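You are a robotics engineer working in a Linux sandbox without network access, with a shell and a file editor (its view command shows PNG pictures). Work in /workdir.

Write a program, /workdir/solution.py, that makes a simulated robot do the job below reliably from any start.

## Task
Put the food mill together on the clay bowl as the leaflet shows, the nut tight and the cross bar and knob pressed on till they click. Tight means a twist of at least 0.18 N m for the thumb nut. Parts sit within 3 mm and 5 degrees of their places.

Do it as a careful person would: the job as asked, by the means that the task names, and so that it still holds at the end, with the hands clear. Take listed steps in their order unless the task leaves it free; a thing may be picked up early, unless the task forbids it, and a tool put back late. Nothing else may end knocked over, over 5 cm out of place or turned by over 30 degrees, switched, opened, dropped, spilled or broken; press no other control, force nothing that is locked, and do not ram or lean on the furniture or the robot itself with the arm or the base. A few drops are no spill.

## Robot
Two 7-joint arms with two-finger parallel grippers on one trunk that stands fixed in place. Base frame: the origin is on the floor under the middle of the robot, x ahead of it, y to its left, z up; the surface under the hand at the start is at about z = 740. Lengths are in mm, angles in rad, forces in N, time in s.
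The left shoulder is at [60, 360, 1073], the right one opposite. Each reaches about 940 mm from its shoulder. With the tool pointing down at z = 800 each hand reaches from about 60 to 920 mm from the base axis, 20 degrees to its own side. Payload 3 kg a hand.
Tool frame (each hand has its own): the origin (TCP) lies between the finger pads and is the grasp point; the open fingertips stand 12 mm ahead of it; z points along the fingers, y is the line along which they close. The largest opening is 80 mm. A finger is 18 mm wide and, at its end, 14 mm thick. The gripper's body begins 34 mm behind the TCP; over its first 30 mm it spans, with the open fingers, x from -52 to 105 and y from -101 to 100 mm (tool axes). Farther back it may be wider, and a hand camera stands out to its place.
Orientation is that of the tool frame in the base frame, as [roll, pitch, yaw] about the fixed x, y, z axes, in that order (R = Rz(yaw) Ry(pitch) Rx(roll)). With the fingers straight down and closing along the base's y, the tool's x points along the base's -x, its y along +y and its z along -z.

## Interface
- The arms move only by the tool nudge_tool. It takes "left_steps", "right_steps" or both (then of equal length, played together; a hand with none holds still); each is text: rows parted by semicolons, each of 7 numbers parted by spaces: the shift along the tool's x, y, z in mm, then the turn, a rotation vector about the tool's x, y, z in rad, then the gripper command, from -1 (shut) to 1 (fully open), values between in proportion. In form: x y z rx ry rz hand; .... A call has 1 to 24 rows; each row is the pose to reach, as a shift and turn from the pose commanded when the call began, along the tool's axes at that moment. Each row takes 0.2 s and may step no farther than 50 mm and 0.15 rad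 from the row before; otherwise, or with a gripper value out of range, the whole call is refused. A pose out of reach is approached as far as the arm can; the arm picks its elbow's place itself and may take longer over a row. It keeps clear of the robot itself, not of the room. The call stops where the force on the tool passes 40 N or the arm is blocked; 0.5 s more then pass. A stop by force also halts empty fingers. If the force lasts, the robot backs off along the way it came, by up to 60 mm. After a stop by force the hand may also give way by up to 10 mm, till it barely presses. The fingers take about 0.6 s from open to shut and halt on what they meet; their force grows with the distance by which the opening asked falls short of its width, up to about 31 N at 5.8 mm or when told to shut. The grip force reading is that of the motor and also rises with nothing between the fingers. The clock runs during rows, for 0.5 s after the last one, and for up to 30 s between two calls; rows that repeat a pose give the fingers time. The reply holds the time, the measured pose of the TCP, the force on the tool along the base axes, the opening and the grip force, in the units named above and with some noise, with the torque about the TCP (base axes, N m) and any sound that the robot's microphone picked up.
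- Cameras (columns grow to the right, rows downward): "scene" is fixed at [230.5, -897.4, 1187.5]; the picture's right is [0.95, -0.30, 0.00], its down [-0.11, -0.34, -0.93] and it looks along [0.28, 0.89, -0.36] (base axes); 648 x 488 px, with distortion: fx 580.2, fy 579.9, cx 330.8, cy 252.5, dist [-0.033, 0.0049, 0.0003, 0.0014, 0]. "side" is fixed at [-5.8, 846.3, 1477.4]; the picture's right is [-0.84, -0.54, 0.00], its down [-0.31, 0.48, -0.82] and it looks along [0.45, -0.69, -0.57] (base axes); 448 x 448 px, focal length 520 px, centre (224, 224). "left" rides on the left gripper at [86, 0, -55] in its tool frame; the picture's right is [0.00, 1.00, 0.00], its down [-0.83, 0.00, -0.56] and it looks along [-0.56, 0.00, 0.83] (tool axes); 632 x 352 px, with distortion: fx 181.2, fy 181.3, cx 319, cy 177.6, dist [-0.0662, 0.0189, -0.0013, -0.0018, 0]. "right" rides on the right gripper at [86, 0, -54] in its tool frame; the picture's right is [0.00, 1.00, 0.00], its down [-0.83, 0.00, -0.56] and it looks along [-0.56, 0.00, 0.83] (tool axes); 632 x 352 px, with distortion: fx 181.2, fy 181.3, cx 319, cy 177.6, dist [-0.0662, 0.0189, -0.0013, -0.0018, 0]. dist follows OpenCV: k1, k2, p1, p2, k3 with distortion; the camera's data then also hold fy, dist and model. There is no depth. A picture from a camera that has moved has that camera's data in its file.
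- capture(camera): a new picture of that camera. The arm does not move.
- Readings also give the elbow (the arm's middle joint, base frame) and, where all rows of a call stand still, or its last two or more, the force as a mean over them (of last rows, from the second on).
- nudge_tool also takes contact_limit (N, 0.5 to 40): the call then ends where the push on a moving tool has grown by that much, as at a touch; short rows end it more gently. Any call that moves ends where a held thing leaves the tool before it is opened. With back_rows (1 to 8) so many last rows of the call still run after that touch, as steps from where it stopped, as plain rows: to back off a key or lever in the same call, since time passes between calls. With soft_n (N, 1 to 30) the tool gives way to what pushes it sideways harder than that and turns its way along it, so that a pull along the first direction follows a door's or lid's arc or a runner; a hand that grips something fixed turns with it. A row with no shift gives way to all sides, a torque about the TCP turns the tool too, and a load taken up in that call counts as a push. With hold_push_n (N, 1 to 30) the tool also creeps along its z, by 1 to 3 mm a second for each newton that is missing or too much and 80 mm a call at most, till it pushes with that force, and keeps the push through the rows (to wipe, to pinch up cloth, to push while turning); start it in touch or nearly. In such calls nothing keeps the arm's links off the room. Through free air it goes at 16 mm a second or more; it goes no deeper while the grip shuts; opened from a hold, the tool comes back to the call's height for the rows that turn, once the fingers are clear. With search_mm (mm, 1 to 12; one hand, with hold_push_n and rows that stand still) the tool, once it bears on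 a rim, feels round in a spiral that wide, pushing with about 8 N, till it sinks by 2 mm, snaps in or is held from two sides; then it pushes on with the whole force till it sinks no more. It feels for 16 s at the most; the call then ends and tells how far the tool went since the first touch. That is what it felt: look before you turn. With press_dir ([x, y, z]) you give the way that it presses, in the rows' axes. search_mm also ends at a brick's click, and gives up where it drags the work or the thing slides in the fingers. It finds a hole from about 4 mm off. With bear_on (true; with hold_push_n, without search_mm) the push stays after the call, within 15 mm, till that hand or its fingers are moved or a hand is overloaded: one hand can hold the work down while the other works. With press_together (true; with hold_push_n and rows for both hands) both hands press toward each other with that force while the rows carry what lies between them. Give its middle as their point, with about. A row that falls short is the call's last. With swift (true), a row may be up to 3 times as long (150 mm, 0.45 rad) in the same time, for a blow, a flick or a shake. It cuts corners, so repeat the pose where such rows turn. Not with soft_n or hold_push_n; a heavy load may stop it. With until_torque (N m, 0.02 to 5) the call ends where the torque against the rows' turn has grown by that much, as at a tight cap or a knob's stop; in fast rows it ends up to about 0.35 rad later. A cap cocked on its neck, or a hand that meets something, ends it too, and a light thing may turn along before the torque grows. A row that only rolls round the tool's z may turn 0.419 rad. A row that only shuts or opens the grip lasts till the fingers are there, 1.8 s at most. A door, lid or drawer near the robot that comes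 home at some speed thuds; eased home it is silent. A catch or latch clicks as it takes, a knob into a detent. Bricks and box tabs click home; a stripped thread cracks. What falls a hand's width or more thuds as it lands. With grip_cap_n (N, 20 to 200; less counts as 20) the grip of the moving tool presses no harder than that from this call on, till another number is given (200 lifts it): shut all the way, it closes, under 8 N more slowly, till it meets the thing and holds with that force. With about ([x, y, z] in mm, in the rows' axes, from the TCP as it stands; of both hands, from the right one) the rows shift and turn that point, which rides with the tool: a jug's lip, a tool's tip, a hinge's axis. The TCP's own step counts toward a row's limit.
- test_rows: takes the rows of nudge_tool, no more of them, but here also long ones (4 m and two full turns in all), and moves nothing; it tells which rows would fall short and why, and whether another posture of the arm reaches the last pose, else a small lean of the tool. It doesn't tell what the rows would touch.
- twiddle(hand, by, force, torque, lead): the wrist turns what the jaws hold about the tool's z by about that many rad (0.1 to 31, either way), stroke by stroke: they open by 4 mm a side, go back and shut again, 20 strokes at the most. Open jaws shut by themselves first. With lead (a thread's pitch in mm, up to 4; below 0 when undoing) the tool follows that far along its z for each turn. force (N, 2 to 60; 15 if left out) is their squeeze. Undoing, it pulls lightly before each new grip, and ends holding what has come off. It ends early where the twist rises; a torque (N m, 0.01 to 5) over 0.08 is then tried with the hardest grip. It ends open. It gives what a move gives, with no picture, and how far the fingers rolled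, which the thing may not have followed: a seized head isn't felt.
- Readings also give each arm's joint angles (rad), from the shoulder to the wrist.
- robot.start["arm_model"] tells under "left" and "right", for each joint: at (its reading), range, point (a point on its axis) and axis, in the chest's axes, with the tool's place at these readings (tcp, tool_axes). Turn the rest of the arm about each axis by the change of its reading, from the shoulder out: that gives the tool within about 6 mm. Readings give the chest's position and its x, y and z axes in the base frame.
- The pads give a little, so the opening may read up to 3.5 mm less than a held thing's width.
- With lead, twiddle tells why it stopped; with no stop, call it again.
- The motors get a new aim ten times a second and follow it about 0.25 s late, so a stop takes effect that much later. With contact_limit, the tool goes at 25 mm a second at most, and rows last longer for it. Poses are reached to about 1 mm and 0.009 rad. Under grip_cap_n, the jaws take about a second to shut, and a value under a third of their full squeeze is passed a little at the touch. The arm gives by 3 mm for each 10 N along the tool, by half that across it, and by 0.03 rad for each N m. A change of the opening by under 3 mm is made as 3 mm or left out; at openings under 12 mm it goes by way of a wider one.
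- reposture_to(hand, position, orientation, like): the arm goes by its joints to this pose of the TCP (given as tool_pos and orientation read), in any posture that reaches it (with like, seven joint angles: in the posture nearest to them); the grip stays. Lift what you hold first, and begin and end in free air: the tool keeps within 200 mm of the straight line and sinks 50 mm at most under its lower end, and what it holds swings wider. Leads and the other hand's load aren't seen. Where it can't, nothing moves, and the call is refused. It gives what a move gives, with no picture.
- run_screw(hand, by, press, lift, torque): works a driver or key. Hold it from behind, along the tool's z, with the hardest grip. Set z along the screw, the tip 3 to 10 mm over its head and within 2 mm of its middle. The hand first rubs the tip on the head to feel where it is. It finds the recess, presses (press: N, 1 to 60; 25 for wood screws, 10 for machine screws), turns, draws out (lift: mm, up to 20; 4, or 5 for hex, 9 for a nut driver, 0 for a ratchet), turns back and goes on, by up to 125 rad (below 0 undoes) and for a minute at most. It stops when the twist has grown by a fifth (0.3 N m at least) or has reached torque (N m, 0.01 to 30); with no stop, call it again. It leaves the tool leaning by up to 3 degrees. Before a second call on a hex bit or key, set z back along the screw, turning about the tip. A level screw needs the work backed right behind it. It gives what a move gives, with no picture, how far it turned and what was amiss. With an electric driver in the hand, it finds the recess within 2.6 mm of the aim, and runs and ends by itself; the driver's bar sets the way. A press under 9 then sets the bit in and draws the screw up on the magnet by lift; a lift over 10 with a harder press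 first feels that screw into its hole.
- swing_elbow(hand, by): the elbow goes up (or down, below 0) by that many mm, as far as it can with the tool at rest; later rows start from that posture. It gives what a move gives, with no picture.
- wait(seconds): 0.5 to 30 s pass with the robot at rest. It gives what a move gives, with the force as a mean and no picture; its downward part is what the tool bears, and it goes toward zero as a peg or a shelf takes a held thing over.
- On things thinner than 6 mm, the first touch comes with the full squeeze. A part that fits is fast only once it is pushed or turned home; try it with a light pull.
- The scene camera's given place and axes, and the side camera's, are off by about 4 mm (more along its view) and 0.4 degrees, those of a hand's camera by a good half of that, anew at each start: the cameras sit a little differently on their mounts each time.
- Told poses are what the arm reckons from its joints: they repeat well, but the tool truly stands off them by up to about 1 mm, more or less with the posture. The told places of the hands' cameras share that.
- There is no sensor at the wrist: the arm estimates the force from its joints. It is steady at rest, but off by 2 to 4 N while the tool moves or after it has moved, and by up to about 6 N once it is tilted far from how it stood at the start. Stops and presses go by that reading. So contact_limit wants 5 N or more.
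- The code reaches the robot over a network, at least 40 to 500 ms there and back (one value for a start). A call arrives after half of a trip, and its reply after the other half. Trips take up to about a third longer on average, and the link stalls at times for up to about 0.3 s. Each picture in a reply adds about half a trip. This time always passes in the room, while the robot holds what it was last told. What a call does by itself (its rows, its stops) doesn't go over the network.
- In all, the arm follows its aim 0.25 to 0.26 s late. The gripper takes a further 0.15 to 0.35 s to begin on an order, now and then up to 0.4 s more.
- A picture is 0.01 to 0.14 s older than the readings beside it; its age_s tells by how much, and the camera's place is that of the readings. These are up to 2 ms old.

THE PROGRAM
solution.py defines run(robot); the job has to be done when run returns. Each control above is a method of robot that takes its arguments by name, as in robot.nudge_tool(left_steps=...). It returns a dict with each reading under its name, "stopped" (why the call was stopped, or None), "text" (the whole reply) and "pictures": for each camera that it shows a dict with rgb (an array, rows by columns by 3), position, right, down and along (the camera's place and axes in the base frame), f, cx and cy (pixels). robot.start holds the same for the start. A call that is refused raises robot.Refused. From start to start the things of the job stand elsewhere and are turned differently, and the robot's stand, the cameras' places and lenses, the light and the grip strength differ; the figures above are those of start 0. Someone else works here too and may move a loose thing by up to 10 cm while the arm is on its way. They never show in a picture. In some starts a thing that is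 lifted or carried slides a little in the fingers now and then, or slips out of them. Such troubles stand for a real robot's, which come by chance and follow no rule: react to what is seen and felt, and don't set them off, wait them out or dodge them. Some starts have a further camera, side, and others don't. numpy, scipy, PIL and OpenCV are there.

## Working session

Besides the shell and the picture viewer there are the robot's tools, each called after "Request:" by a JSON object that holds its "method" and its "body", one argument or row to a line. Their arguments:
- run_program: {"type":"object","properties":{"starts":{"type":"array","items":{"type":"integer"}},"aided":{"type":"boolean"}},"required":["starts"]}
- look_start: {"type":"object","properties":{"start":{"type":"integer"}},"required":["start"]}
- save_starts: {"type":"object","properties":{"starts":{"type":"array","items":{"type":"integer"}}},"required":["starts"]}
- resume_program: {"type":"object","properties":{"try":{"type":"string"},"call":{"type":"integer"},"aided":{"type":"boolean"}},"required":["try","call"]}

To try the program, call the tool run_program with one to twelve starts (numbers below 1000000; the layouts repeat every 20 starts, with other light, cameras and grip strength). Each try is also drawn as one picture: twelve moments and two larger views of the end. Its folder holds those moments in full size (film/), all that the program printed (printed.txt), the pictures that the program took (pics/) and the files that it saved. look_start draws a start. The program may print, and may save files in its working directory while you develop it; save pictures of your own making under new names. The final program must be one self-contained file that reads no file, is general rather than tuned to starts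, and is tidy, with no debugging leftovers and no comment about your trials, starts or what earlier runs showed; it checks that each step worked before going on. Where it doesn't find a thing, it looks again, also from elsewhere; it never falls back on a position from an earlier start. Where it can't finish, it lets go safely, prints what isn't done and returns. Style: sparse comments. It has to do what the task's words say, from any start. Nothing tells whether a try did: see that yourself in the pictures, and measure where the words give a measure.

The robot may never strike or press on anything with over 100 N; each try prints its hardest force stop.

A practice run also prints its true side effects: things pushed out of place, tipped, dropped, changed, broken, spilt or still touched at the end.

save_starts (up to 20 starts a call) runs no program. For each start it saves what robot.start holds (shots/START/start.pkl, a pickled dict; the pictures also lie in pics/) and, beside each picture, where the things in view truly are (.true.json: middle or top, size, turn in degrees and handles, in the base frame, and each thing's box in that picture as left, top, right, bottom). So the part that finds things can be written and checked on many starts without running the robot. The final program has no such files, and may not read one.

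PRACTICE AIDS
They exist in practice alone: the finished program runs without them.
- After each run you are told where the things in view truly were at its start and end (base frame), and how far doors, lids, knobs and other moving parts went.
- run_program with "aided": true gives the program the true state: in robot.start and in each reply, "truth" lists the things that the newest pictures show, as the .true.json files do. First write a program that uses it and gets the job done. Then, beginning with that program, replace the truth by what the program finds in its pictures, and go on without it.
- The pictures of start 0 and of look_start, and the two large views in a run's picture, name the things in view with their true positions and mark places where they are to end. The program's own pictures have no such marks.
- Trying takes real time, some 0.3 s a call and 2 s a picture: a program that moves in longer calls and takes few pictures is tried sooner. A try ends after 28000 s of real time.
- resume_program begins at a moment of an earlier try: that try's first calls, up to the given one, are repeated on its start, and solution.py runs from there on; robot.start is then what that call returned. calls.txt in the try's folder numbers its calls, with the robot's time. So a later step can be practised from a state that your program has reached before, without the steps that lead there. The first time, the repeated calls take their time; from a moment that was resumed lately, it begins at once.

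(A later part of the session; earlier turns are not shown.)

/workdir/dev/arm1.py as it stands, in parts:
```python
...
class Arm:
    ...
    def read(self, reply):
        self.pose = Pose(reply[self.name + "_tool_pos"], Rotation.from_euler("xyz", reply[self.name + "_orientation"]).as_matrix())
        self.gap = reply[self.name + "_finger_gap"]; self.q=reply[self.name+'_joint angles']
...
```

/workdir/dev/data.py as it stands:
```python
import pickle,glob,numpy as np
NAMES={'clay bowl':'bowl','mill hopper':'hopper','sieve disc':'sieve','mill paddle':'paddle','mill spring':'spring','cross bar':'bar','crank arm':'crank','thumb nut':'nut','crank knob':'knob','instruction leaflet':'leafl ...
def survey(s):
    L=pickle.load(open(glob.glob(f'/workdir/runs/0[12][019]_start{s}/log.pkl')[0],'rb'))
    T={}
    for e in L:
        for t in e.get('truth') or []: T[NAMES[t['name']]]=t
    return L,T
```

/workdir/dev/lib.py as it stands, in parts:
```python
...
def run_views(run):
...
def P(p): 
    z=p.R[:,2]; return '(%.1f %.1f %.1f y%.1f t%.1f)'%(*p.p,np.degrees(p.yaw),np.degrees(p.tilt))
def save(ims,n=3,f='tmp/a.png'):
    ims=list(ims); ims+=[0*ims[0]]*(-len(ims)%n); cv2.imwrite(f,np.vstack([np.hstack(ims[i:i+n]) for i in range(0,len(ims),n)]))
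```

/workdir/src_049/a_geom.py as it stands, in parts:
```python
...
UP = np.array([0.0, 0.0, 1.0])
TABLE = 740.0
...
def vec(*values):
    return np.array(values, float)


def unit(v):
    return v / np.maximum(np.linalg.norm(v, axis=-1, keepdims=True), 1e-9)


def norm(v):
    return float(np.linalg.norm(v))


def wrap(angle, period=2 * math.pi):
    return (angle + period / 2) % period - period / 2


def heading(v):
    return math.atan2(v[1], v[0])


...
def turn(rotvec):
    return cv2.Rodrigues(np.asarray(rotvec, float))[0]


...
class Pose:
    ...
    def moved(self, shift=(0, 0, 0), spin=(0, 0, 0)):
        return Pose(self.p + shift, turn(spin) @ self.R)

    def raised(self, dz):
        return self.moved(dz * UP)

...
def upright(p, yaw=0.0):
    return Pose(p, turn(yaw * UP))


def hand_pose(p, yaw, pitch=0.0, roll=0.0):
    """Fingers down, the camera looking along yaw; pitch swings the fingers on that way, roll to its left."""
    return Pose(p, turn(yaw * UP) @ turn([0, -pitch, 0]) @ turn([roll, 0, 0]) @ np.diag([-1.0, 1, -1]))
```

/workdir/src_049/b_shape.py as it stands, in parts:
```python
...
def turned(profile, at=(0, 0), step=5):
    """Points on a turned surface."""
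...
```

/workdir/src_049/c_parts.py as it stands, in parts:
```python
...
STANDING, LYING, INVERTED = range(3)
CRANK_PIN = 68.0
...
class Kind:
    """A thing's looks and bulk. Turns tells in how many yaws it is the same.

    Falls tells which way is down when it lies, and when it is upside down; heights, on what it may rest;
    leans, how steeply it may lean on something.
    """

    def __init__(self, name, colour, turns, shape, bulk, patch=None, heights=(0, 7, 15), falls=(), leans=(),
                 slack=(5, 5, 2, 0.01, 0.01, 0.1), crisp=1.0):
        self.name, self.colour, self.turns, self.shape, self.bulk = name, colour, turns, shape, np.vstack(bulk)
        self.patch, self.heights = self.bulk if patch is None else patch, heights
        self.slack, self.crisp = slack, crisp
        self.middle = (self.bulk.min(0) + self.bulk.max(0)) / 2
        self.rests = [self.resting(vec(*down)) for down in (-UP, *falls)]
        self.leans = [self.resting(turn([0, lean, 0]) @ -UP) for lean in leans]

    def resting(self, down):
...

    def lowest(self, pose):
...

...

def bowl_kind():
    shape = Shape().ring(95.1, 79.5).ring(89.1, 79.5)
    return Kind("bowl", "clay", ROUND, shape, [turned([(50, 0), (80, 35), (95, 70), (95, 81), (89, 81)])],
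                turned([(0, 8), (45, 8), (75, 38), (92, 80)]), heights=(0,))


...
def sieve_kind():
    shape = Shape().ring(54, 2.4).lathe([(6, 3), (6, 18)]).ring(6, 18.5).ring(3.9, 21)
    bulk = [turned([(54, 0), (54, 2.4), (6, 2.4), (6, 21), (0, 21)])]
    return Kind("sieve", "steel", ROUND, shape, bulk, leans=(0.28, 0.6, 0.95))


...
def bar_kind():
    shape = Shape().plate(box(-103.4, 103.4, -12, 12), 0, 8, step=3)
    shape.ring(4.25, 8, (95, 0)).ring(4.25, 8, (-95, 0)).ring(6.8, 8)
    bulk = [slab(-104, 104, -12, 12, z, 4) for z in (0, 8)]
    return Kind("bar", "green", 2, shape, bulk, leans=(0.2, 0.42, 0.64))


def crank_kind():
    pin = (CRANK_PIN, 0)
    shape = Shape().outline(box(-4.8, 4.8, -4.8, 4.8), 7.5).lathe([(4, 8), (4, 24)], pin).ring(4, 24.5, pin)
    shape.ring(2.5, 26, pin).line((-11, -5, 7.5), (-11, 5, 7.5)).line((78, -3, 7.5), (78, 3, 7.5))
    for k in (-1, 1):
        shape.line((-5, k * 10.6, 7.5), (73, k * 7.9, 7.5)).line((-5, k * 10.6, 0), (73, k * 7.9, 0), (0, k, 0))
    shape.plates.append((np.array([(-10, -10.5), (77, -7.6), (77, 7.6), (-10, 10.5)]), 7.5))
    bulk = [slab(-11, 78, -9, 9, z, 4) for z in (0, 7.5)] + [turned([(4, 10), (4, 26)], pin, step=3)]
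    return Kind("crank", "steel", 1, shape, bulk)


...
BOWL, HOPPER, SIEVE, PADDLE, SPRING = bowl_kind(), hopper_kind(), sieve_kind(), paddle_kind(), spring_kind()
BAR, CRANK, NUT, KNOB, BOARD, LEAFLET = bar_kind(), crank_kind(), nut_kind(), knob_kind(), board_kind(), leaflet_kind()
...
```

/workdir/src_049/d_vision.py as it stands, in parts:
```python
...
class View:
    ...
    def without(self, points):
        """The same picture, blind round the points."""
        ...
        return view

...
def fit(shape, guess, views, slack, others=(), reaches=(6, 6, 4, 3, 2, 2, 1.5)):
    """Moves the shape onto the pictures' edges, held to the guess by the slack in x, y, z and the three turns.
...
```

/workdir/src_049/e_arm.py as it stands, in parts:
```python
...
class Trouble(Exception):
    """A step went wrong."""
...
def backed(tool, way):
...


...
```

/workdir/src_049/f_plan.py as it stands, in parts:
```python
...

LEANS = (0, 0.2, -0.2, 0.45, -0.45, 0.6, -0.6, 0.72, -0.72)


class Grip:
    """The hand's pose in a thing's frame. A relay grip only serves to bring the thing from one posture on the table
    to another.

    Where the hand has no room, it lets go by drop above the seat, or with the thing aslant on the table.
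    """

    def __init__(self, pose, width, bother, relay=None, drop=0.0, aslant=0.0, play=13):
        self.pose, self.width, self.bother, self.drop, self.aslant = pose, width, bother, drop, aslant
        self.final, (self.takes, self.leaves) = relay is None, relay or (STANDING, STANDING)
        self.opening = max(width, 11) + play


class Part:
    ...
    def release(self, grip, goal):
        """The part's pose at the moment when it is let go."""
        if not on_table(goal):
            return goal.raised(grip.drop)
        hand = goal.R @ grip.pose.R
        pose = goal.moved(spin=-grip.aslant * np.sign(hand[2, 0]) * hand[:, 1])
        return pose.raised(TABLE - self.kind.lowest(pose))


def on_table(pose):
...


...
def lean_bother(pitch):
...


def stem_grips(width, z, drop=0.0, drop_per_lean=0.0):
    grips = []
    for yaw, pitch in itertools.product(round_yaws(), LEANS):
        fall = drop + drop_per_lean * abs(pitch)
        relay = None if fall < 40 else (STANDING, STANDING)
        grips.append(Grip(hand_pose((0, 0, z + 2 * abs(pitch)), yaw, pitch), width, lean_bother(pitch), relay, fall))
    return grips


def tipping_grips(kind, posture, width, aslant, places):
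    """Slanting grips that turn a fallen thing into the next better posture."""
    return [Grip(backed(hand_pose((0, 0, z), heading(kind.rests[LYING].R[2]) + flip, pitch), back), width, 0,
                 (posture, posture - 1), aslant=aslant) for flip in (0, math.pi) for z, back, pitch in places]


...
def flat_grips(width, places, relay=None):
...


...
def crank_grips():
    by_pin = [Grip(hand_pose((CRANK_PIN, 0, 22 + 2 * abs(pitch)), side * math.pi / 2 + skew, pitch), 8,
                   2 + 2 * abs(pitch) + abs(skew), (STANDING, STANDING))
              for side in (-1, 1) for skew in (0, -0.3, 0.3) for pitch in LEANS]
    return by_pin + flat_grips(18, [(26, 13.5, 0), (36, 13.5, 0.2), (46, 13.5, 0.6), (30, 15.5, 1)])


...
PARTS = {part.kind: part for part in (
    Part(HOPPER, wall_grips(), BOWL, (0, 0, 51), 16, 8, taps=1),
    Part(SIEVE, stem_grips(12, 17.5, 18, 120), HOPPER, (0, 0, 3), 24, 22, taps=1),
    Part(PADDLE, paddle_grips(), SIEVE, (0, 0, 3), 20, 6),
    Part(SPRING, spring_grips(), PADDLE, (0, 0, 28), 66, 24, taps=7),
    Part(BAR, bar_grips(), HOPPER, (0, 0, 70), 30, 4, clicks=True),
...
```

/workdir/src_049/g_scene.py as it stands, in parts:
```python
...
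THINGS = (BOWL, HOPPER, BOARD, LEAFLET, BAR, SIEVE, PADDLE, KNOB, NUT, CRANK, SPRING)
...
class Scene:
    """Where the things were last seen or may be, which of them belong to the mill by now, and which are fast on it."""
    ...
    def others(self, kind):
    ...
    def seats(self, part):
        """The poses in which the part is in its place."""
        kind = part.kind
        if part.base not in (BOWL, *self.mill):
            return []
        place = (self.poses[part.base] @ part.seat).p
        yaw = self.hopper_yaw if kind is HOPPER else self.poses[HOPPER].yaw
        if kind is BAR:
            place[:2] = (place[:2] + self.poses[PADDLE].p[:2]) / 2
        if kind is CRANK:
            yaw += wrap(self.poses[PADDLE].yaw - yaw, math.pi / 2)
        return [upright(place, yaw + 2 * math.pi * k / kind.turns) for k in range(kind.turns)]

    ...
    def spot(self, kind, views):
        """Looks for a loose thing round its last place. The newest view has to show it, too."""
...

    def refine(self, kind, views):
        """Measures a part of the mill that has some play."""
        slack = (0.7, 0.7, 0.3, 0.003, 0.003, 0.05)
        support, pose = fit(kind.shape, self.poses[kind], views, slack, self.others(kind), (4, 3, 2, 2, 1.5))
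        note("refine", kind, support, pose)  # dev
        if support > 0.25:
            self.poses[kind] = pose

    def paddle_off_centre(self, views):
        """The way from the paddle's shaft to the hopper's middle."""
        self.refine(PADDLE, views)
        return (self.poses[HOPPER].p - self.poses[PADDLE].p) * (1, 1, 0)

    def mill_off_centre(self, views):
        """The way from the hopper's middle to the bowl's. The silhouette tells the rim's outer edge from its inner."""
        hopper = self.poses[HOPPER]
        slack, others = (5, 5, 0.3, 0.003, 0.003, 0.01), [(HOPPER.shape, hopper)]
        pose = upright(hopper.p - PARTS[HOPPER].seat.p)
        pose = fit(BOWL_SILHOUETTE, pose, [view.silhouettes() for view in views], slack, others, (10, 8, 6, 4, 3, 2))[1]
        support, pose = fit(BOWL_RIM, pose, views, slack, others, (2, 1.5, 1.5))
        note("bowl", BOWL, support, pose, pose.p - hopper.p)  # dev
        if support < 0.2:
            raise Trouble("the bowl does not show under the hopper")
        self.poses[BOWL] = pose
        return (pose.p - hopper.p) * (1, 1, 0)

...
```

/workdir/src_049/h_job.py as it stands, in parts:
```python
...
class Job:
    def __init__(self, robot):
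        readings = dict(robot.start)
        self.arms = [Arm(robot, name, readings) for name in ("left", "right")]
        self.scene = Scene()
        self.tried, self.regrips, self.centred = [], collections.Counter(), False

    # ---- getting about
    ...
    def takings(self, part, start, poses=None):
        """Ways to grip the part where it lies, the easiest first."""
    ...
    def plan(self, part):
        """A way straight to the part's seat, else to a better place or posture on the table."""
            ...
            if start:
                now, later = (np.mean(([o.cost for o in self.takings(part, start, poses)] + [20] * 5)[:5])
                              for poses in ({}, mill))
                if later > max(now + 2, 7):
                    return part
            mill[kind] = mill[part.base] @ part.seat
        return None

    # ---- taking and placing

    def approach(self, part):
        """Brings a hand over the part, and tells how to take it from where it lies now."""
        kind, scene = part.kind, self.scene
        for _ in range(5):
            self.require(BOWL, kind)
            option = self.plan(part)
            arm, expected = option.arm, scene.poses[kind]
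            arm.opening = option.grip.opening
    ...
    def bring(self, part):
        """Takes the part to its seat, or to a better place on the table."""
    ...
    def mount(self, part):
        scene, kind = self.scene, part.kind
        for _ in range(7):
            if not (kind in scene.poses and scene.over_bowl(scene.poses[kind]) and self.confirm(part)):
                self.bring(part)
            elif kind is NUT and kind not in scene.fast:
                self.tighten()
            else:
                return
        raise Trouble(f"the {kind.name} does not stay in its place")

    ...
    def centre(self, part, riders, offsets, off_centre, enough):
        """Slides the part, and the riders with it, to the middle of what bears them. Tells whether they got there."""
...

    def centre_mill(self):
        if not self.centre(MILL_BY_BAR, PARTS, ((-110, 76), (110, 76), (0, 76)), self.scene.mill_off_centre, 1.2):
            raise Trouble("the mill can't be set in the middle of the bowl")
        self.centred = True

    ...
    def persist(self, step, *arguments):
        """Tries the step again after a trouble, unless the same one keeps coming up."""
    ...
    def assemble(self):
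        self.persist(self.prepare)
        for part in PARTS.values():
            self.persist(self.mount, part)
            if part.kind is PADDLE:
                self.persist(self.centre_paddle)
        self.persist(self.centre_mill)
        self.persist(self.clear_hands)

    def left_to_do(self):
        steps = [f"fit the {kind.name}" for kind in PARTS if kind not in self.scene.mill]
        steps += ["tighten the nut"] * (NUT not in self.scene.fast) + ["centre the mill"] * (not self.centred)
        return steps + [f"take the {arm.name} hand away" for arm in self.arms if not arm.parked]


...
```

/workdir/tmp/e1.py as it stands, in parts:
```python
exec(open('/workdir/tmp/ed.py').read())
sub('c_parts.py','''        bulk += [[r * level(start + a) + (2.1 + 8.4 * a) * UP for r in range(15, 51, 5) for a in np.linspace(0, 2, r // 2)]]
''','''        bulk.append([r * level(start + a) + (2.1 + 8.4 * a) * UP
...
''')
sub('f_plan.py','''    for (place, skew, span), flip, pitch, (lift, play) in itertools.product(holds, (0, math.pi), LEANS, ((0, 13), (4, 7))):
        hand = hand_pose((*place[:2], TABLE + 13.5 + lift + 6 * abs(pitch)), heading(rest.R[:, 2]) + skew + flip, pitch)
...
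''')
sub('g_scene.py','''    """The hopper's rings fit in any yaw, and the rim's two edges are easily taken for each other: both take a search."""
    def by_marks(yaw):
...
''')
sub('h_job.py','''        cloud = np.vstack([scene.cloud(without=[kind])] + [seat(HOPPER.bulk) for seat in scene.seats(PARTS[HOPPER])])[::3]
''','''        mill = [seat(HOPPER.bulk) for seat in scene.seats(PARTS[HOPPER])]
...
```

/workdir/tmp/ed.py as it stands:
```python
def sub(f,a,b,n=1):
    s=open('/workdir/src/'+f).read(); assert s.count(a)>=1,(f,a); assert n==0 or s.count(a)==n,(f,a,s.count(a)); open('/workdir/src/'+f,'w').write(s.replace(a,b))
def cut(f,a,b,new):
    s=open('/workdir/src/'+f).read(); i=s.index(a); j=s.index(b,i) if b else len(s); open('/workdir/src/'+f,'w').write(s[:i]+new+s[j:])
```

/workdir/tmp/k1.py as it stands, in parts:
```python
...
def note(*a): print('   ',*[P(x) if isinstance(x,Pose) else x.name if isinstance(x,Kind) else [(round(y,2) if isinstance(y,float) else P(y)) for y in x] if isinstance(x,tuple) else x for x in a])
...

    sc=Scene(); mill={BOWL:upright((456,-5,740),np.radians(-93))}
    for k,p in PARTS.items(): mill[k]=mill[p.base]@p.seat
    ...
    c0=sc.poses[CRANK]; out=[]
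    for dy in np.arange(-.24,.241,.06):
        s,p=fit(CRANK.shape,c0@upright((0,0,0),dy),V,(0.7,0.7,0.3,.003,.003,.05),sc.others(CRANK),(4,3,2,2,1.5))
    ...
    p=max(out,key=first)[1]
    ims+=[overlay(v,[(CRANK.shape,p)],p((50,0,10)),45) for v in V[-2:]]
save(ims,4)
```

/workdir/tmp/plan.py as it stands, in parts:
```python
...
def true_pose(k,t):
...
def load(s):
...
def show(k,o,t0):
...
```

```bash
cd /workdir && sed -i 's/^for ns in .*$/for ns in ((593,595,597),(706,708,710),(878,880,882)):/; s/np.arange(-.24,.241,.06)/np.arange(-.24,0,.03)/' tmp/k1.py && sed -i 's/^    sc=Scene()/    held=hand_pose((0,0,28),0).inv; V=[v.without((v.tool@held)(KNOB.bulk)) for v in V]; sc=Scene()/' tmp/k1.py && sed -i 's/^save(ims,4)/save(ims,3)/; s/for v in V\[-2:\]/for v in V/' tmp/k1.py && python3 tmp/k1.py
```

```text
[ 85.9   -1.05 -54.45] [ 85.9   -1.05 -54.45] [ 1.03  0.26 -0.1 ]
    mill hopper 0.5054179806931579 (458.5 -6.5 792.1 y-97.1 t0.3)
      dy -0.24 s 0.22 (459.8 -6.5 872.2 y-109.5 t0.0) [437.01 -70.55 872.26]
      dy -0.21 s 0.26 (459.5 -6.8 872.1 y-108.3 t0.0) [438.15 -71.38 872.12]
      dy -0.18 s 0.44 (458.1 -6.6 872.2 y-104.1 t0.1) [441.56 -72.51 872.19]
      dy -0.15 s 0.43 (458.0 -6.3 872.2 y-103.9 t0.1) [441.67 -72.28 872.24]
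      dy -0.12 s 0.44 (458.1 -5.3 872.1 y-103.6 t0.1) [442.08 -71.35 872.24]
      dy -0.09 s 0.38 (457.7 -6.0 872.0 y-101.8 t0.1) [443.74 -72.54 872.02]
      dy -0.06 s 0.34 (457.9 -5.8 871.9 y-100.9 t0.0) [444.96 -72.53 871.91]
      dy -0.03 s 0.31 (458.1 -5.7 871.9 y-100.7 t0.0) [445.42 -72.48 871.93]
(593, 595, 597) last tool (452.5 -73.4 945.6 y166.1 t179.8) [452.53 -73.28 917.57]
    mill hopper 0.5055153296950015 (458.7 -6.3 792.1 y-97.1 t0.1)
      dy -0.24 s 0.19 (459.9 -6.4 872.2 y-110.4 t0.0) [436.17 -70.16 872.22]
      dy -0.21 s 0.26 (459.1 -6.3 872.1 y-107.3 t0.0) [438.97 -71.22 872.11]
      dy -0.18 s 0.42 (458.3 -6.4 872.1 y-103.9 t0.1) [441.95 -72.43 872.11]
      dy -0.15 s 0.41 (458.2 -6.1 872.1 y-103.7 t0.1) [442.11 -72.21 872.19]
      dy -0.12 s 0.43 (458.4 -5.1 872.3 y-103.6 t0.1) [442.44 -71.22 872.4 ]
      dy -0.09 s 0.36 (457.9 -5.7 872.0 y-101.6 t0.0) [444.17 -72.26 871.99]
      dy -0.06 s 0.33 (459.0 -5.7 872.0 y-101.9 t0.0) [444.9  -72.21 871.93]
      dy -0.03 s 0.31 (458.5 -6.0 871.9 y-101.3 t0.0) [445.23 -72.65 871.88]
(706, 708, 710) last tool (453.0 -73.2 944.8 y-58.5 t179.7) [452.85 -73.14 916.77]
    mill hopper 0.4987291215662198 (459.0 -5.9 792.0 y-96.9 t0.4)
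      dy -0.24 s 0.20 (459.5 -6.9 872.1 y-109.6 t0.0) [436.69 -70.94 872.15]
      dy -0.21 s 0.23 (460.0 -5.7 872.1 y-109.0 t0.0) [437.94 -70.06 872.12]
      dy -0.18 s 0.28 (460.2 -5.4 872.1 y-106.4 t0.0) [440.98 -70.63 872.16]
      dy -0.15 s 0.52 (458.9 -5.5 872.1 y-102.2 t0.1) [444.45 -71.99 872.15]
      dy -0.12 s 0.56 (458.8 -4.7 872.2 y-102.0 t0.1) [444.73 -71.26 872.36]
      dy -0.09 s 0.56 (458.8 -4.7 872.2 y-102.0 t0.1) [444.74 -71.26 872.36]
      dy -0.06 s 0.56 (458.8 -4.7 872.2 y-101.9 t0.1) [444.77 -71.25 872.35]
      dy -0.03 s 0.34 (458.3 -5.3 871.9 y-98.8 t0.0) [447.92 -72.46 871.85]
(878, 880, 882) last tool (453.5 -72.5 944.6 y9.5 t179.6) [453.65 -72.48 916.62]
```

View /workdir/tmp/a.png

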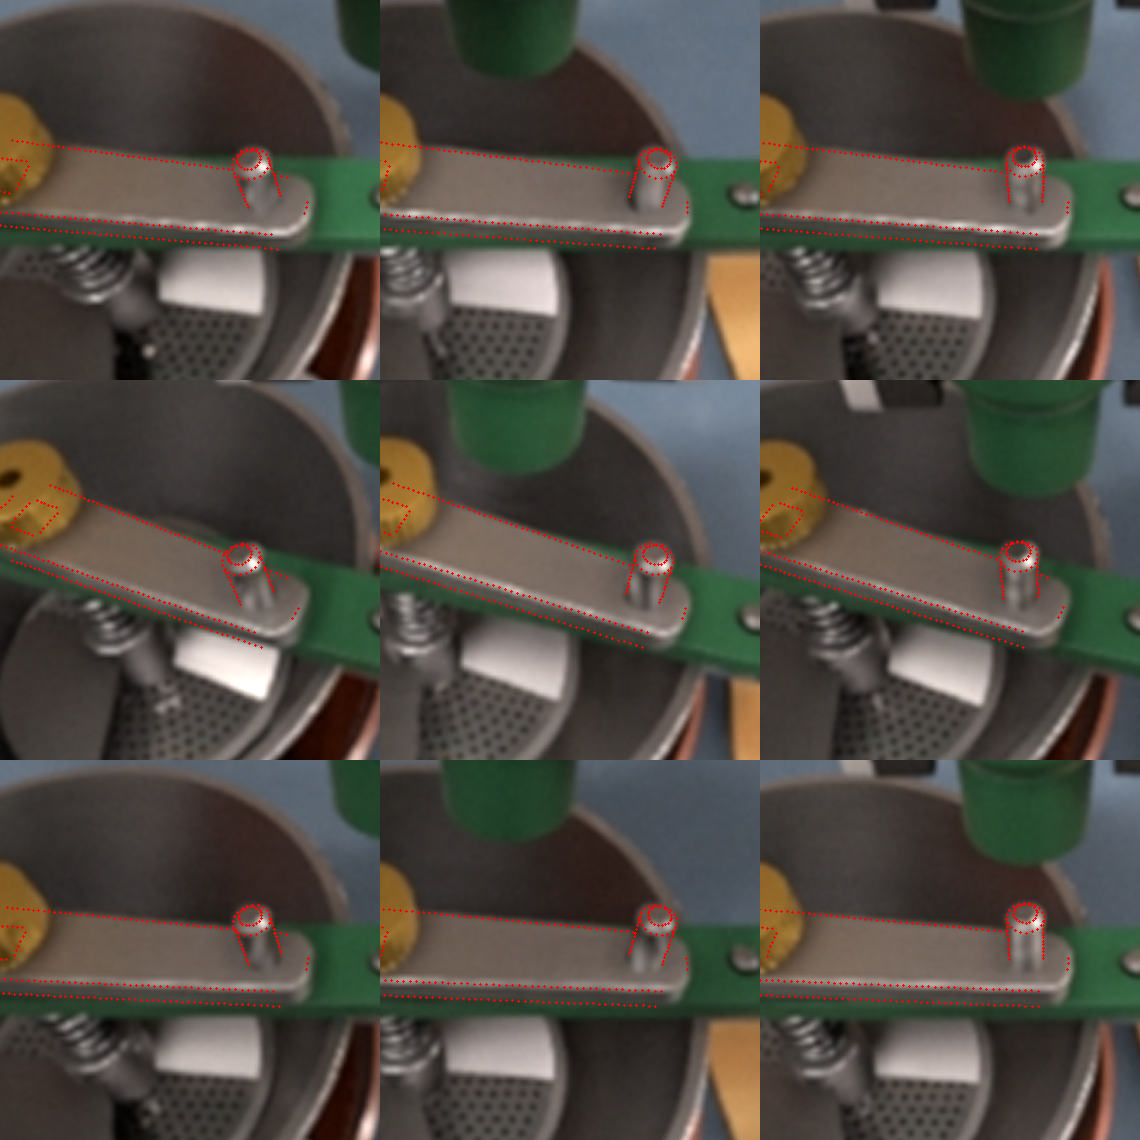

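```bash
cd /workdir && cat tmp/cov.py; cat tmp/plan.py; cat tmp/det.py; cat tmp/ld.py
```

```text
__name__='x'
exec(open('tmp/plan.py').read())
rng=np.random.default_rng(int(sys.argv[1]))
def landing(s,kind,rest):
    job,sc=load(s); b=sc.poses[BOWL].p; sc.hopper_yaw=np.radians(270 if rng.random()<.6 else 100)
    for k,part in PARTS.items():
        if k is kind: break
        sc.poses[k]=sc.seats(part)[0]; sc.mill=[*(sc.mill or [BOWL]),k]
    p0=sc.poses[kind].p; cloud=sc.cloud(without=[kind]); T=KDTree(cloud); B=sc.poses[BOARD]
    for _ in range(300):
        p=p0+unit(b-p0)*rng.uniform(0,140)+rng.normal(0,30 if rest else 12,3)
        yaw=rng.uniform(0,6.3) if kind is not BAR else sc.poses[kind].yaw+rng.normal(0,.3)
        pose=upright((*p[:2],0),yaw)@kind.rests[rest]
        q=np.abs(B.inv(pose(kind.middle))); on=q[0]<130 and q[1]<70
        if on: pose=pose.raised(15 if kind is BAR else 7)
        pts=pose(kind.bulk); pts=pts[pts[:,2]>(760 if kind is BAR else 750)] if on else pts
        if T.query(pts)[0].min()>3 and norm((pose.p-b)[:2])>75: break
    sc.poses[kind]=pose
    return job,sc,f'{s} {P(pose)} {"ON" if on else ""} room {KDTree(cloud[cloud[:,2]>749-9*(not on)][:,:2]).query(pose(kind.bulk)[:,:2])[0].min():.0f} mill {norm((pose(kind.middle)-b)[:2]):.0f}'
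for a in sys.argv[3:]:
    kind=globals()[a[:-1]]; rest=int(a[-1]); bad=[]
    for it in range(int(sys.argv[2])):
        job,sc,out=landing(it%20,kind,rest)
        if not job.takings(PARTS[kind],sc.poses[kind]): bad.append(out)
    print(a,len(bad),'of',sys.argv[2]); print(''.join('    '+b+'\n' for b in bad[:8]),end='',flush=True)
exec(open('dev/lib.py').read())
TR=pickle.load(open('tmp/truth.pkl','rb'))
def note(*a): pass
class Fake:
    class Refused(Exception): pass
    def __init__(s): s.start={'chest position':np.array([0,0,1073.]),**{n+'_tool_pos':[400,0,1100] for n in ('left','right')},**{n+'_joint angles':[0]*7 for n in ('left','right')},**{n+'_orientation':[3.14,0,3.14] for n in ('left','right')}}
def true_pose(k,t):
    R=turn(np.radians(t['yaw'])*UP)
    p=vec(*t['centre'])-R@k.middle; p[2]=t['foot_top_z'][0]; return Pose(p,R)
Arm.reaches=lambda s,*a:True
Job.make_way=lambda s,a:None
def load(s):
    job=Job(Fake()); sc=job.scene
    P,sc.table=pickle.load(open(f'tmp/scene{s}.pkl','rb')); sc.poses={k:Pose(*P[k.name]) for k in THINGS if k.name in P}
    for k in THINGS:
        if k not in sc.poses: sc.poses[k]=true_pose(k,TR[s][k.name])
        elif k is not SPRING and TR[s][k.name]['tilt']<2: sc.poses[k]=upright((*sc.poses[k].p[:2],TR[s][k.name]['foot_top_z'][0]),sc.poses[k].yaw)
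    return job,sc
def show(k,o,t0):
    c,arm,tool,grip,goal=o; grip=grip.pose
    return f" {k.name[:3]}{arm.name[0].upper()}"+(f" p{np.arcsin(-grip.R[2,0]):.1f}" if abs(grip.R[2,0])>.01 else '')+('>tab' if goal is not None and on_table(goal) else '')+f"({c:.0f}"+(f",{time.process_time()-t0:.0f}s)" if time.process_time()-t0>2 else ')')
if __name__=='__main__':
  for s in map(int,sys.argv[1:]):
    job,sc=load(s); t0=time.process_time(); out=f'{s}'
    try:
        for _ in range(3):
            sc.hopper_yaw=job.choose_hopper_yaw(); out+=f' yaw {np.degrees(sc.hopper_yaw):.0f} {time.process_time()-t0:.0f}s:'
            part=job.barred_part()
            if part is None: break
            t0=time.process_time(); o=job.plan(part); out+=' BARRED'+show(part.kind,o,t0); sc.poses[part.kind]=o.goal
        for k,part in PARTS.items():
            for _ in range(3):
                t0=time.process_time(); o=job.plan(part); sc.poses[k]=o.goal; out+=show(k,o,t0)
                if o.goal.p[2]>770: break
            sc.mill=[*(sc.mill or [BOWL]),k]
        o=job.takings(MILL_BY_BAR,sc.poses[BAR]); out+=' mill'+(show(BAR,o[0],time.process_time()) if o else ' NONE')
    except Trouble as e: out+=f' FAIL {e}'
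    print(out,flush=True)
exec(open('dev/lib.py').read())
def note(tag,k,r,p): R[k]=(r,p)
for s in map(int,sys.argv[1:]):
    L,T=survey(s); t0=time.process_time(); V=cviews(L); R={}
    sc=Scene(); sc.survey(V); out=''
    pickle.dump(({k.name:(p.p,p.R) for k,p in sc.poses.items()},sc.table),open(f'tmp/scene{s-20}.pkl','wb'))
    for k in THINGS:
        r,q=R[k]
        e=q(k.middle)-T[k.name]['centre']; dy=np.degrees(wrap(q.yaw-np.radians(T[k.name]['yaw']),2*np.pi/k.turns))
        if r<0.7 or q.tilt>.05 or norm(e[:2])>4 or (k.turns<24 and abs(dy)>3) or k is SPRING: out+=f" {k.name[:3]} {r:.2f} {norm(e[:2]):.0f},{e[2]:.0f}"+(f",{dy:.0f}" if k.turns<24 else '')+(f" t{np.degrees(q.tilt):.0f}/{T[k.name]['tilt']}" if q.tilt>.05 else '')+'|'
    print(s,'%.0fs'%(time.process_time()-t0),out,flush=True)
exec(open('/workdir/dev/lib.py').read())
KINDS={k.name:k for k in THINGS}
def landed(run):
    L=pickle.load(open(f'/workdir/runs/{run}/log.pkl','rb')); V=run_views(run); out={}
    for e in L:
        if e['tag']=='landed':
            sc=Scene(); sc.table=e['table']; sc.hopper_yaw=e['yaw']; sc.poses={KINDS[k]:Pose(*v) for k,v in e['poses'].items()}
            out[e['kind']]=dict(scene=sc,truth=e['truth'],V=[v for v in V if e['n0']<v['n']<=e['n']],before=[v for v in V if v['n']<=e['n0']])
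    return out
```

```bash
cd /workdir && cat > tmp/e2.py <<'EOF'
exec(open('/workdir/tmp/ed.py').read())
# A: wide search for the yaw of parts that can turn
cut('g_scene.py','    def refine(self, kind, views):','    def paddle_off_centre','''    def refine(self, kind, views):
        """Measures a part of the mill that has some play and may have turned."""
        def from_yaw(start, yaw):
            support, found = fit(kind.shape, start @ upright((0, 0, 0), yaw), views,
                                 (0.7, 0.7, 0.3, 0.003, 0.003, 0.05), self.others(kind), (4, 3, 2, 2, 1.5))
            return support - 0.15 * abs(yaw), found

        _, pose = max((from_yaw(self.poses[kind], 0.035 * k) for k in range(-9, 10)), key=first)
        support, pose = from_yaw(pose, 0)
        note("refine", kind, support, pose)  # dev
        if support > 0.25:
            self.poses[kind] = pose

''')
# B: crank along the bar
sub('g_scene.py','''    def mill_off_centre(self, views):''','''    def knob_off_line(self, views):
        """The way from the knob to its place over the cross bar."""
        self.refine(CRANK, views)
        crank, seat = self.poses[CRANK], PARTS[KNOB].seat
        self.poses[KNOB] = upright(crank(seat.p), self.poses[KNOB].yaw)
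        return (upright(crank.p, self.poses[HOPPER].yaw)(seat.p) - crank(seat.p)) * (1, 1, 0)

    def mill_off_centre(self, views):''')
sub('h_job.py','''    def centre_mill(self):''','''    def align_crank(self):
        if not self.centre(PARTS[KNOB], (KNOB,), ((-32, 75), (32, 75), (0, 65)), self.scene.knob_off_line, 2.4):
            raise Trouble("the crank can't be set along the bar")
        self.set_right.add("set the crank along the bar")

    def centre_mill(self):''')
# C: steep grips
sub('f_plan.py','''LEANS = (0, 0.2, -0.2, 0.45, -0.45, 0.6, -0.6, 0.72, -0.72)
''','''LEANS = (0, 0.2, -0.2, 0.45, -0.45, 0.6, -0.6, 0.72, -0.72)
STEEP = (-0.84, -1.02)
''')
EOF
echo
```

```text
(no output)
```

```bash
cd /workdir && cat > tmp/e2.py <<'EOF'
exec(open('/workdir/tmp/ed.py').read())
cut('g_scene.py','    def refine(self, kind, views):','    def paddle_off_centre','''    def refine(self, kind, views):
        """Measures a part of the mill that has some play and may have turned."""
        def from_yaw(start, yaw):
            support, found = fit(kind.shape, start @ upright((0, 0, 0), yaw), views,
                                 (0.7, 0.7, 0.3, 0.003, 0.003, 0.05), self.others(kind), (4, 3, 2, 2, 1.5))
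            return support - 0.15 * abs(yaw), found

        _, pose = max((from_yaw(self.poses[kind], 0.035 * k) for k in range(-9, 10)), key=first)
        support, pose = from_yaw(pose, 0)
        note("refine", kind, support, pose)  # dev
        if support > 0.25:
            self.poses[kind] = pose

''')
sub('g_scene.py','''    def mill_off_centre(self, views):''','''    def knob_off_line(self, views):
        """The way from the knob to its place over the cross bar."""
        self.refine(CRANK, views)
        crank, pin = self.poses[CRANK], PARTS[KNOB].seat.p
        self.poses[KNOB] = upright(crank(pin), self.poses[KNOB].yaw)
        return (upright(crank.p, self.poses[HOPPER].yaw)(pin) - crank(pin)) * (1, 1, 0)

    def mill_off_centre(self, views):''')
sub('h_job.py','''    def centre_mill(self):''','''    def align_crank(self):
        if not self.centre(PARTS[KNOB], (KNOB,), ((-32, 75), (32, 75), (0, 65)), self.scene.knob_off_line, 2.4):
            raise Trouble("the crank can't be set along the bar")
        self.aligned = True

    def centre_mill(self):''')
sub('h_job.py','''        self.tried, self.regrips, self.centred = [], collections.Counter(), False
''','''        self.tried, self.regrips = [], collections.Counter()
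        self.aligned = self.centred = False
''')
sub('h_job.py','''        self.persist(self.centre_mill)
        self.persist(self.clear_hands)
''','''        for step in (self.align_crank, self.centre_mill, self.clear_hands):
            self.persist(step)
''')
sub('h_job.py','''        steps += ["tighten the nut"] * (NUT not in self.scene.fast) + ["centre the mill"] * (not self.centred)
        return steps + [f"take the {arm.name} hand away" for arm in self.arms if not arm.parked]
''','''        done = {"tighten the nut": NUT in self.scene.fast, "set the crank along the bar": self.aligned,
                "centre the mill": self.centred, "take the hands away": all(arm.parked for arm in self.arms)}
        return steps + [step for step in done if not done[step]]
''')
# steep grips
sub('f_plan.py','''LEANS = (0, 0.2, -0.2, 0.45, -0.45, 0.6, -0.6, 0.72, -0.72)
''','''LEANS = (0, 0.2, -0.2, 0.45, -0.45, 0.6, -0.6, 0.72, -0.72, -0.84, -1.02)
''')
sub('f_plan.py','''    """The hand's pose in a thing's frame. A relay grip only serves to bring the thing from one posture on the table
    to another.
''','''    """The hand's pose in a thing's frame. A relay grip, like a very slanting one, only serves to bring the thing
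    from one place and posture on the table to another.
''')
sub('f_plan.py','''        self.final, (self.takes, self.leaves) = relay is None, relay or (STANDING, STANDING)
''','''        self.takes, self.leaves = relay or (STANDING, STANDING)
        self.final = relay is None and pose.R[2, 2] < -0.7
''')
sub('f_plan.py','''hand_pose((0, 0, z + 2 * abs(pitch)), yaw, pitch), width, lean_bother(pitch), relay, fall)''','''hand_pose((0, 0, z + 5 * pitch ** 2), yaw, pitch), width, lean_bother(pitch), relay, fall)''')
# crank on its side
sub('c_parts.py','''    Falls tells which way is down when it lies, and when it is upside down; heights, on what it may rest;
    leans, how steeply it may lean on something.
''','''    Falls tells which way is down when it lies, and when it is upside down; leans, in its rarer poses;
    heights, on what it may rest.
''')
sub('c_parts.py','''        self.leans = [self.resting(turn([0, lean, 0]) @ -UP) for lean in leans]
''','''        self.leans = [self.resting(vec(*down)) for down in leans]
''')
sub('c_parts.py','''def bowl_kind():''','''def sloping(*angles):
    return [turn([0, angle, 0]) @ -UP for angle in angles]


def bowl_kind():''')
sub('c_parts.py','leans=(0.28, 0.6, 0.95)','leans=sloping(0.28, 0.6, 0.95)')
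sub('c_parts.py','leans=(0.2, 0.42, 0.64)','leans=sloping(0.2, 0.42, 0.64)')
sub('c_parts.py','''Kind("crank", "steel", 1, shape, bulk)''','''Kind("crank", "steel", 1, shape, bulk, falls=[(0.03, -1, 0)], leans=[(0.03, 1, 0)])''')
sub('f_plan.py','''def tipping_grips(kind, posture, width, aslant, places):''','''def tipping_grips(kind, posture, width, aslant, places, x=0.0):''')
sub('f_plan.py','''backed(hand_pose((0, 0, z), heading(kind.rests[LYING].R[2]) + flip, pitch), back)''','''backed(hand_pose((x, 0, z), heading(kind.rests[LYING].R[2]) + flip, pitch), back)''')
sub('f_plan.py','''    return by_pin + flat_grips(18, [(26, 13.5, 0), (36, 13.5, 0.2), (46, 13.5, 0.6), (30, 15.5, 1)])
''','''    return (by_pin + flat_grips(18, [(26, 13.5, 0), (36, 13.5, 0.2), (46, 13.5, 0.6), (30, 15.5, 1)])
            + tipping_grips(CRANK, LYING, 8, 0.45, [(20, 7, -1.15), (20, 8, 0.8)], CRANK_PIN))
''')
# loose parts in the way
sub('g_scene.py','''        """The poses in which the part is in its place."""
        kind = part.kind
        if part.base not in (BOWL, *self.mill):
            return []
''','''        """The poses in which the part is in its place; none before its turn has come."""
        kind, order = part.kind, list(PARTS)
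        if not set(order[:order.index(kind)]) <= set(self.mill):
            return []
''')
sub('h_job.py','''    # ---- taking and placing
''','''    def blocker(self, part):
        """A loose part that leaves the hands no room to take this one."""
        poses = self.scene.poses
        if part.kind in poses and not self.takings(part, poses[part.kind]):
            for kind in (kind for kind in PARTS if kind in poses and kind not in (part.kind, *self.scene.mill)):
                if self.takings(part, poses[part.kind], {kind: Pose()}):
                    return PARTS[kind]
        return None

    # ---- taking and placing
''')
sub('h_job.py','''                self.bring(part)
            elif kind is NUT''','''                self.bring(self.blocker(part) or part)
            elif kind is NUT''')
EOF
python3 tmp/e2.py && cat > tmp/s1.py <<'EOF'
__name__='x'
exec(open('tmp/plan.py').read())
def state(run,upto):
    job,sc=load(int(run.split('start')[1])%20); T={}
    for e in run_views(run): T.update(e['T'])
    for k in THINGS:
        if k.name in T: sc.poses[k]=true_pose(k,T[k.name])
    sc.mill=[BOWL]+list(PARTS)[:list(PARTS).index(upto)]; sc.hopper_yaw=sc.poses[HOPPER].yaw
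    return job,sc,T
for run,k in (('050_start86',BAR),('050_start88',SPRING),('050_start87',CRANK)):
    job,sc,T=state(run,k); t0=time.process_time()
    if k is CRANK:
        V=[e for e in run_views(run) if 850<e['n']<908]; print([e['n'] for e in V])
        def note(tag,k,r=0,p=None,*a):
            if tag=='search': print('   ',r,P(p),p.R[2],p(k.middle),T['crank'])
        for vs in (V[:3],V[3:6],V[-3:]):
            sc.poses[k]=upright((567,-53,740)); sc.spot(k,[e['v'] for e in vs])
    print(run,[(round(o.cost,1),o.arm.name) for o in job.takings(PARTS[k],sc.poses[k])][:8])
    b=job.blocker(PARTS[k]); print('blocker',b and b.kind.name)
    for part in [b]*bool(b)+[PARTS[k]]*2:
        o=job.plan(part); print(show(part.kind,o,t0),P(o.goal)); sc.poses[part.kind]=o.goal
        if not on_table(o.goal): break
EOF
python3 tmp/s1.py
```

```text
050_start86 []
blocker crank
 craR p0.2>tab(6,11s) (475.0 243.5 740.0 y-90.0 t0.0)
 barR p0.2>tab(12,13s) (650.0 -210.0 740.0 y-75.0 t0.0)
 barR(4,14s) (638.2 15.8 861.0 y-75.0 t0.0)
050_start88 [(np.float64(10.0), 'left'), (np.float64(10.1), 'left'), (np.float64(10.8), 'left'), (np.float64(10.8), 'left'), (np.float64(14.7), 'left')]
blocker None
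 sprL p-0.8>tab(15,10s) (405.0 -35.0 740.0 y-30.0 t0.0)
 sprL(3,12s) (579.0 39.0 825.0 y180.0 t0.0)
[855, 857, 859, 861, 863, 874, 876, 878, 880, 882, 884, 887, 889, 891, 893, 900, 902, 904]
    0.6754587 (570.6 -65.8 748.8 y-4.3 t80.0) [-0.01 -0.98  0.17] [605.1  -55.83 750.7 ] {'name': 'crank arm', 'centre': [601.0, -56.0, 750.0], 'size': [90.0, 21.0, 26.0], 'yaw': -4.0, 'tilt': 90, 'foot_top_z': [739.0, 761.0]}
    0.7352132 (567.1 -69.2 752.2 y-2.3 t90.0) [-0.03 -1.   -0.  ] [601.41 -58.54 751.28] {'name': 'crank arm', 'centre': [601.0, -56.0, 750.0], 'size': [90.0, 21.0, 26.0], 'yaw': -4.0, 'tilt': 90, 'foot_top_z': [739.0, 761.0]}
    0.6836372 (566.5 -67.4 751.5 y-2.4 t89.6) [-0.03 -1.    0.01] [600.83 -56.78 750.63] {'name': 'crank arm', 'centre': [601.0, -56.0, 750.0], 'size': [90.0, 21.0, 26.0], 'yaw': -4.0, 'tilt': 90, 'foot_top_z': [739.0, 761.0]}
050_start87 []
blocker NoneTraceback (most recent call last):
  File "/workdir/tmp/s1.py", line 21, in <module>
    o=job.plan(part); print(show(part.kind,o,t0),P(o.goal)); sc.poses[part.kind]=o.goal
  File "/workdir/src/h_job.py", line 209, in plan
    raise Trouble(f"there is no way to take the {part.kind.name}")
x.Trouble: there is no way to take the crank
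```

```bash
cd /workdir && cat > tmp/e3.py <<'EOF'
exec(open('/workdir/tmp/ed.py').read())
sub('f_plan.py','''def tipping_grips(kind, posture, width, aslant, places, x=0.0):''','''def tipping_grips(kind, posture, width, aslant, places):''')
sub('f_plan.py','''backed(hand_pose((x, 0, z), heading(kind.rests[LYING].R[2]) + flip, pitch), back)''','''backed(hand_pose((0, 0, z), heading(kind.rests[LYING].R[2]) + flip, pitch), back)''')
sub('f_plan.py','''    return (by_pin + flat_grips(18, [(26, 13.5, 0), (36, 13.5, 0.2), (46, 13.5, 0.6), (30, 15.5, 1)])
            + tipping_grips(CRANK, LYING, 8, 0.45, [(20, 7, -1.15), (20, 8, 0.8)], CRANK_PIN))
''','''    on_edge = [Grip(backed(hand_pose((x, 0, 3.75), yaw, 0, side * math.pi / 2), 4.5), 7.5, 0, (LYING, STANDING), 34, 0.9)
               for x in (28, 42) for yaw in (0, math.pi) for side in (-1, 1)]
    return by_pin + on_edge + flat_grips(18, [(26, 13.5, 0), (36, 13.5, 0.2), (46, 13.5, 0.6), (30, 15.5, 1)])
''')
sub('f_plan.py','''        hand = goal.R @ grip.pose.R
        pose = goal.moved(spin=-grip.aslant * np.sign(hand[2, 0]) * hand[:, 1])
        return pose.raised(TABLE - self.kind.lowest(pose))
''','''        pose = goal.moved(spin=grip.aslant * unit(np.cross(UP, goal.R @ grip.pose.R[:, 2])))
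        return pose.raised(TABLE - self.kind.lowest(pose) + grip.drop * (grip.aslant > 0))
''')
EOF
cat > tmp/r1.py <<'EOF'
exec(open('/workdir/dev/lib.py').read())
out=[]
for k,part in PARTS.items():
    for g in part.grips:
        if g.aslant and k is not CRANK:
            p=part.release(g,upright((500,0,0),.3)@k.rests[g.leaves]); out.append(np.r_[p.p,p.R.ravel()])
out=np.array(out)
if len(sys.argv)>1: np.save('tmp/r1.npy',out)
else: print(np.abs(out-np.load('tmp/r1.npy')).max(1))
EOF
python3 tmp/r1.py save; python3 tmp/e3.py; python3 tmp/r1.py; sed -i "s/(('050_start86',BAR),('050_start88',SPRING),/(/; s/('050_start87',CRANK))/('050_start87',CRANK),)/" tmp/s1.py; python3 tmp/s1.py
```

```text
[0. 0. 0. 0. 0. 0. 0. 0. 0. 0. 0. 0. 0. 0. 0. 0. 0. 0. 0. 0. 0. 0.]
[855, 857, 859, 861, 863, 874, 876, 878, 880, 882, 884, 887, 889, 891, 893, 900, 902, 904]
    0.6754587 (570.6 -65.8 748.8 y-4.3 t80.0) [-0.01 -0.98  0.17] [605.1  -55.83 750.7 ] {'name': 'crank arm', 'centre': [601.0, -56.0, 750.0], 'size': [90.0, 21.0, 26.0], 'yaw': -4.0, 'tilt': 90, 'foot_top_z': [739.0, 761.0]}
    0.7352132 (567.1 -69.2 752.2 y-2.3 t90.0) [-0.03 -1.   -0.  ] [601.41 -58.54 751.28] {'name': 'crank arm', 'centre': [601.0, -56.0, 750.0], 'size': [90.0, 21.0, 26.0], 'yaw': -4.0, 'tilt': 90, 'foot_top_z': [739.0, 761.0]}
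    0.6836372 (566.5 -67.4 751.5 y-2.4 t89.6) [-0.03 -1.    0.01] [600.83 -56.78 750.63] {'name': 'crank arm', 'centre': [601.0, -56.0, 750.0], 'size': [90.0, 21.0, 26.0], 'yaw': -4.0, 'tilt': 90, 'foot_top_z': [739.0, 761.0]}
050_start87 [(np.float64(1.1), 'right'), (np.float64(1.2), 'left'), (np.float64(1.3), 'right'), (np.float64(1.4), 'left'), (np.float64(1.5), 'right'), (np.float64(1.6), 'left'), (np.float64(4.0), 'right'), (np.float64(4.1), 'left')]
blocker None
 craR>tab(6,19s) (539.0 -18.3 740.0 y-150.0 t0.0)
 craL(3,20s) (767.0 59.0 871.0 y-107.0 t0.0)
```

```bash
cd /workdir && cat > tmp/rf.py <<'EOF'
exec(open('/workdir/dev/lib.py').read())
K={k.name:k for k in THINGS}; rng=np.random.default_rng(0)
R=[]
def note(tag,k,s,p): R.append(s)
for run in sys.argv[1:]:
    L=pickle.load(open(f'/workdir/runs/{run}/log.pkl','rb')); V=run_views(run); hop=None; out=''
    for e in L:
        if e['tag']!='note': continue
        a=e['a']
        if a[0]=='mill': hop=Pose(*a[3])
        if a[0]=='refine':
            E=[v for v in V if v['n']<=e['n']][-3:]; kind=K[a[1]]; old=Pose(*a[3]); load=E[-1]['load']
            vs=[v['v'] for v in E]
            if load: vs=[v.without((v.tool@Pose(*E[-1]['held']))(K[load].bulk)) for v in vs]
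            sc=Scene(); mill={HOPPER:upright(hop.p,hop.yaw)}
            for k,p in list(PARTS.items())[1:]:
                if k.name==(load or 'spring'): break
                mill[k]=mill[p.base]@p.seat
            if NUT in mill: mill[NUT]=mill[NUT].raised(-6)
            dy=rng.uniform(-.25,.25); mill[kind]=old@upright((0,0,0),dy); sc.poses=mill; sc.mill=list(mill); t0=time.process_time(); sc.refine(kind,vs)
            new=sc.poses[kind]; pt=(68,0,0) if kind is CRANK else (0,0,80); T=E[-1]['T'].get(kind.name)
            out+=' %s/%s %.2f>%.2f d%.1f y%.1f/%.1f|'%(a[1][0],(load or '-')[:2],a[2],R[-1],norm((new(pt)-old(pt))[:2]),*(np.degrees(wrap(q.yaw-np.radians(T['yaw']),np.pi)) if T else 99 for q in (old,new)))
    print(run,out,'%.1fs'%(time.process_time()-t0),flush=True)
EOF
python3 tmp/rf.py 037_start43 037_start45 038_start53 038_start59 039_start60 039_start61 039_start62 048_start81 048_start84 050_start114 050_start85 050_start87
```

```text
037_start43  p/- 0.55>0.56 d0.1 y1.2/1.0| p/sp 0.58>0.59 d0.1 y1.0/0.9| p/ba 0.60>0.62 d0.3 y2.1/2.1| p/cr 0.65>0.65 d0.1 y1.2/1.2| p/nu 0.41>0.42 d0.4 y-0.0/-0.2| c/kn 0.50>0.52 d0.2 y0.1/0.3| 0.8s
037_start45  p/- 0.61>0.61 d0.0 y0.2/0.2| p/sp 0.53>0.53 d0.1 y-0.2/-0.3| p/ba 0.65>0.66 d0.2 y1.3/1.2| p/cr 0.77>0.77 d0.1 y1.6/1.6| p/nu 0.61>0.63 d0.0 y0.3/0.3| c/kn 0.54>0.58 d0.3 y-0.0/-0.5| 0.8s
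038_start53  p/- 0.59>0.60 d0.2 y0.0/-0.0| p/- 0.60>0.60 d0.0 y-0.1/-0.1| p/sp 0.57>0.57 d0.2 y0.1/0.1| p/ba 0.67>0.69 d0.1 y0.3/0.3| p/cr 0.61>0.61 d0.1 y0.4/0.4| p/nu 0.60>0.61 d0.1 y0.1/0.1| c/kn 0.39>0.66 d2.8 y3.0/0.2| 0.8s
038_start59  p/- 0.64>0.65 d0.1 y0.5/0.4| p/sp 0.63>0.63 d0.2 y0.3/0.2| p/ba 0.72>0.73 d0.1 y0.9/0.7| p/cr 0.85>0.86 d0.3 y0.7/0.9| p/nu 0.53>0.53 d0.0 y0.6/0.5| c/kn 0.45>0.47 d0.2 y0.6/0.5| 0.9s
039_start60  p/- 0.59>0.60 d0.1 y0.2/0.2| p/sp 0.51>0.51 d0.2 y0.3/0.4| p/ba 0.62>0.63 d0.3 y1.0/1.1| p/cr 0.66>0.68 d0.1 y0.9/1.0| p/nu 0.48>0.50 d0.0 y0.4/0.4| c/kn 0.54>0.57 d0.7 y0.5/-0.1| 0.8s
039_start61  p/- 0.53>0.53 d0.0 y-0.6/-0.7| p/sp 0.64>0.65 d0.2 y-0.3/-0.4| p/ba 0.61>0.66 d0.3 y1.2/1.2| p/cr 0.65>0.66 d0.1 y0.3/0.3| p/nu 0.61>0.64 d0.1 y0.4/0.4| c/kn 0.73>0.73 d0.2 y0.3/0.3| 0.8s
039_start62  p/- 0.58>0.58 d0.1 y-0.0/-0.1| p/- 0.56>0.56 d0.0 y-0.1/-0.1| p/sp 0.52>0.52 d0.2 y-0.3/-0.3| p/ba 0.70>0.70 d0.2 y-0.1/0.0| p/cr 0.66>0.66 d0.0 y0.8/0.8| p/nu 0.61>0.62 d0.1 y1.4/1.1| c/kn 0.47>0.48 d0.2 y0.7/0.6| 0.7s
048_start81  p/- 0.58>0.58 d0.1 y-0.5/-0.5| p/- 0.56>0.57 d0.1 y-0.1/-0.1| p/sp 0.57>0.57 d0.0 y-0.5/-0.5| p/ba 0.66>0.69 d0.2 y0.6/0.7| p/cr 0.61>0.60 d0.1 y0.1/0.0| p/nu 0.58>0.58 d0.2 y0.2/0.3| 0.8s
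048_start84  p/- 0.60>0.61 d0.2 y0.2/0.2| p/sp 0.59>0.59 d0.2 y0.3/0.3| p/ba 0.63>0.63 d0.1 y0.4/0.5| p/cr 0.58>0.58 d0.1 y-0.7/-0.8| p/nu 0.52>0.53 d0.2 y0.1/0.1| 0.9s
050_start114  p/- 0.64>0.65 d0.1 y0.1/0.0| p/sp 0.44>0.44 d0.1 y-0.4/-0.4| p/ba 0.57>0.58 d0.2 y0.6/0.6| p/cr 0.70>0.70 d0.1 y-0.0/-0.1| p/nu 0.43>0.47 d0.2 y0.0/-0.1| c/kn 0.34>0.42 d2.9 y2.5/-0.1| 0.8s
050_start85  p/- 0.61>0.61 d0.1 y-0.3/-0.3| p/- 0.61>0.61 d0.1 y-0.3/-0.3| p/sp 0.49>0.49 d0.1 y0.1/0.1| p/ba 0.58>0.60 d0.2 y0.3/0.3| p/cr 0.60>0.62 d0.0 y-0.0/-0.0| p/nu 0.59>0.60 d0.2 y0.5/0.6| c/kn 0.49>0.51 d0.7 y-0.4/-0.3| 0.8s
050_start87  p/- 0.68>0.69 d0.1 y0.0/-0.0| p/sp 0.66>0.66 d0.1 y-0.0/-0.0| p/ba 0.68>0.70 d0.2 y0.1/0.1| 0.7s
```

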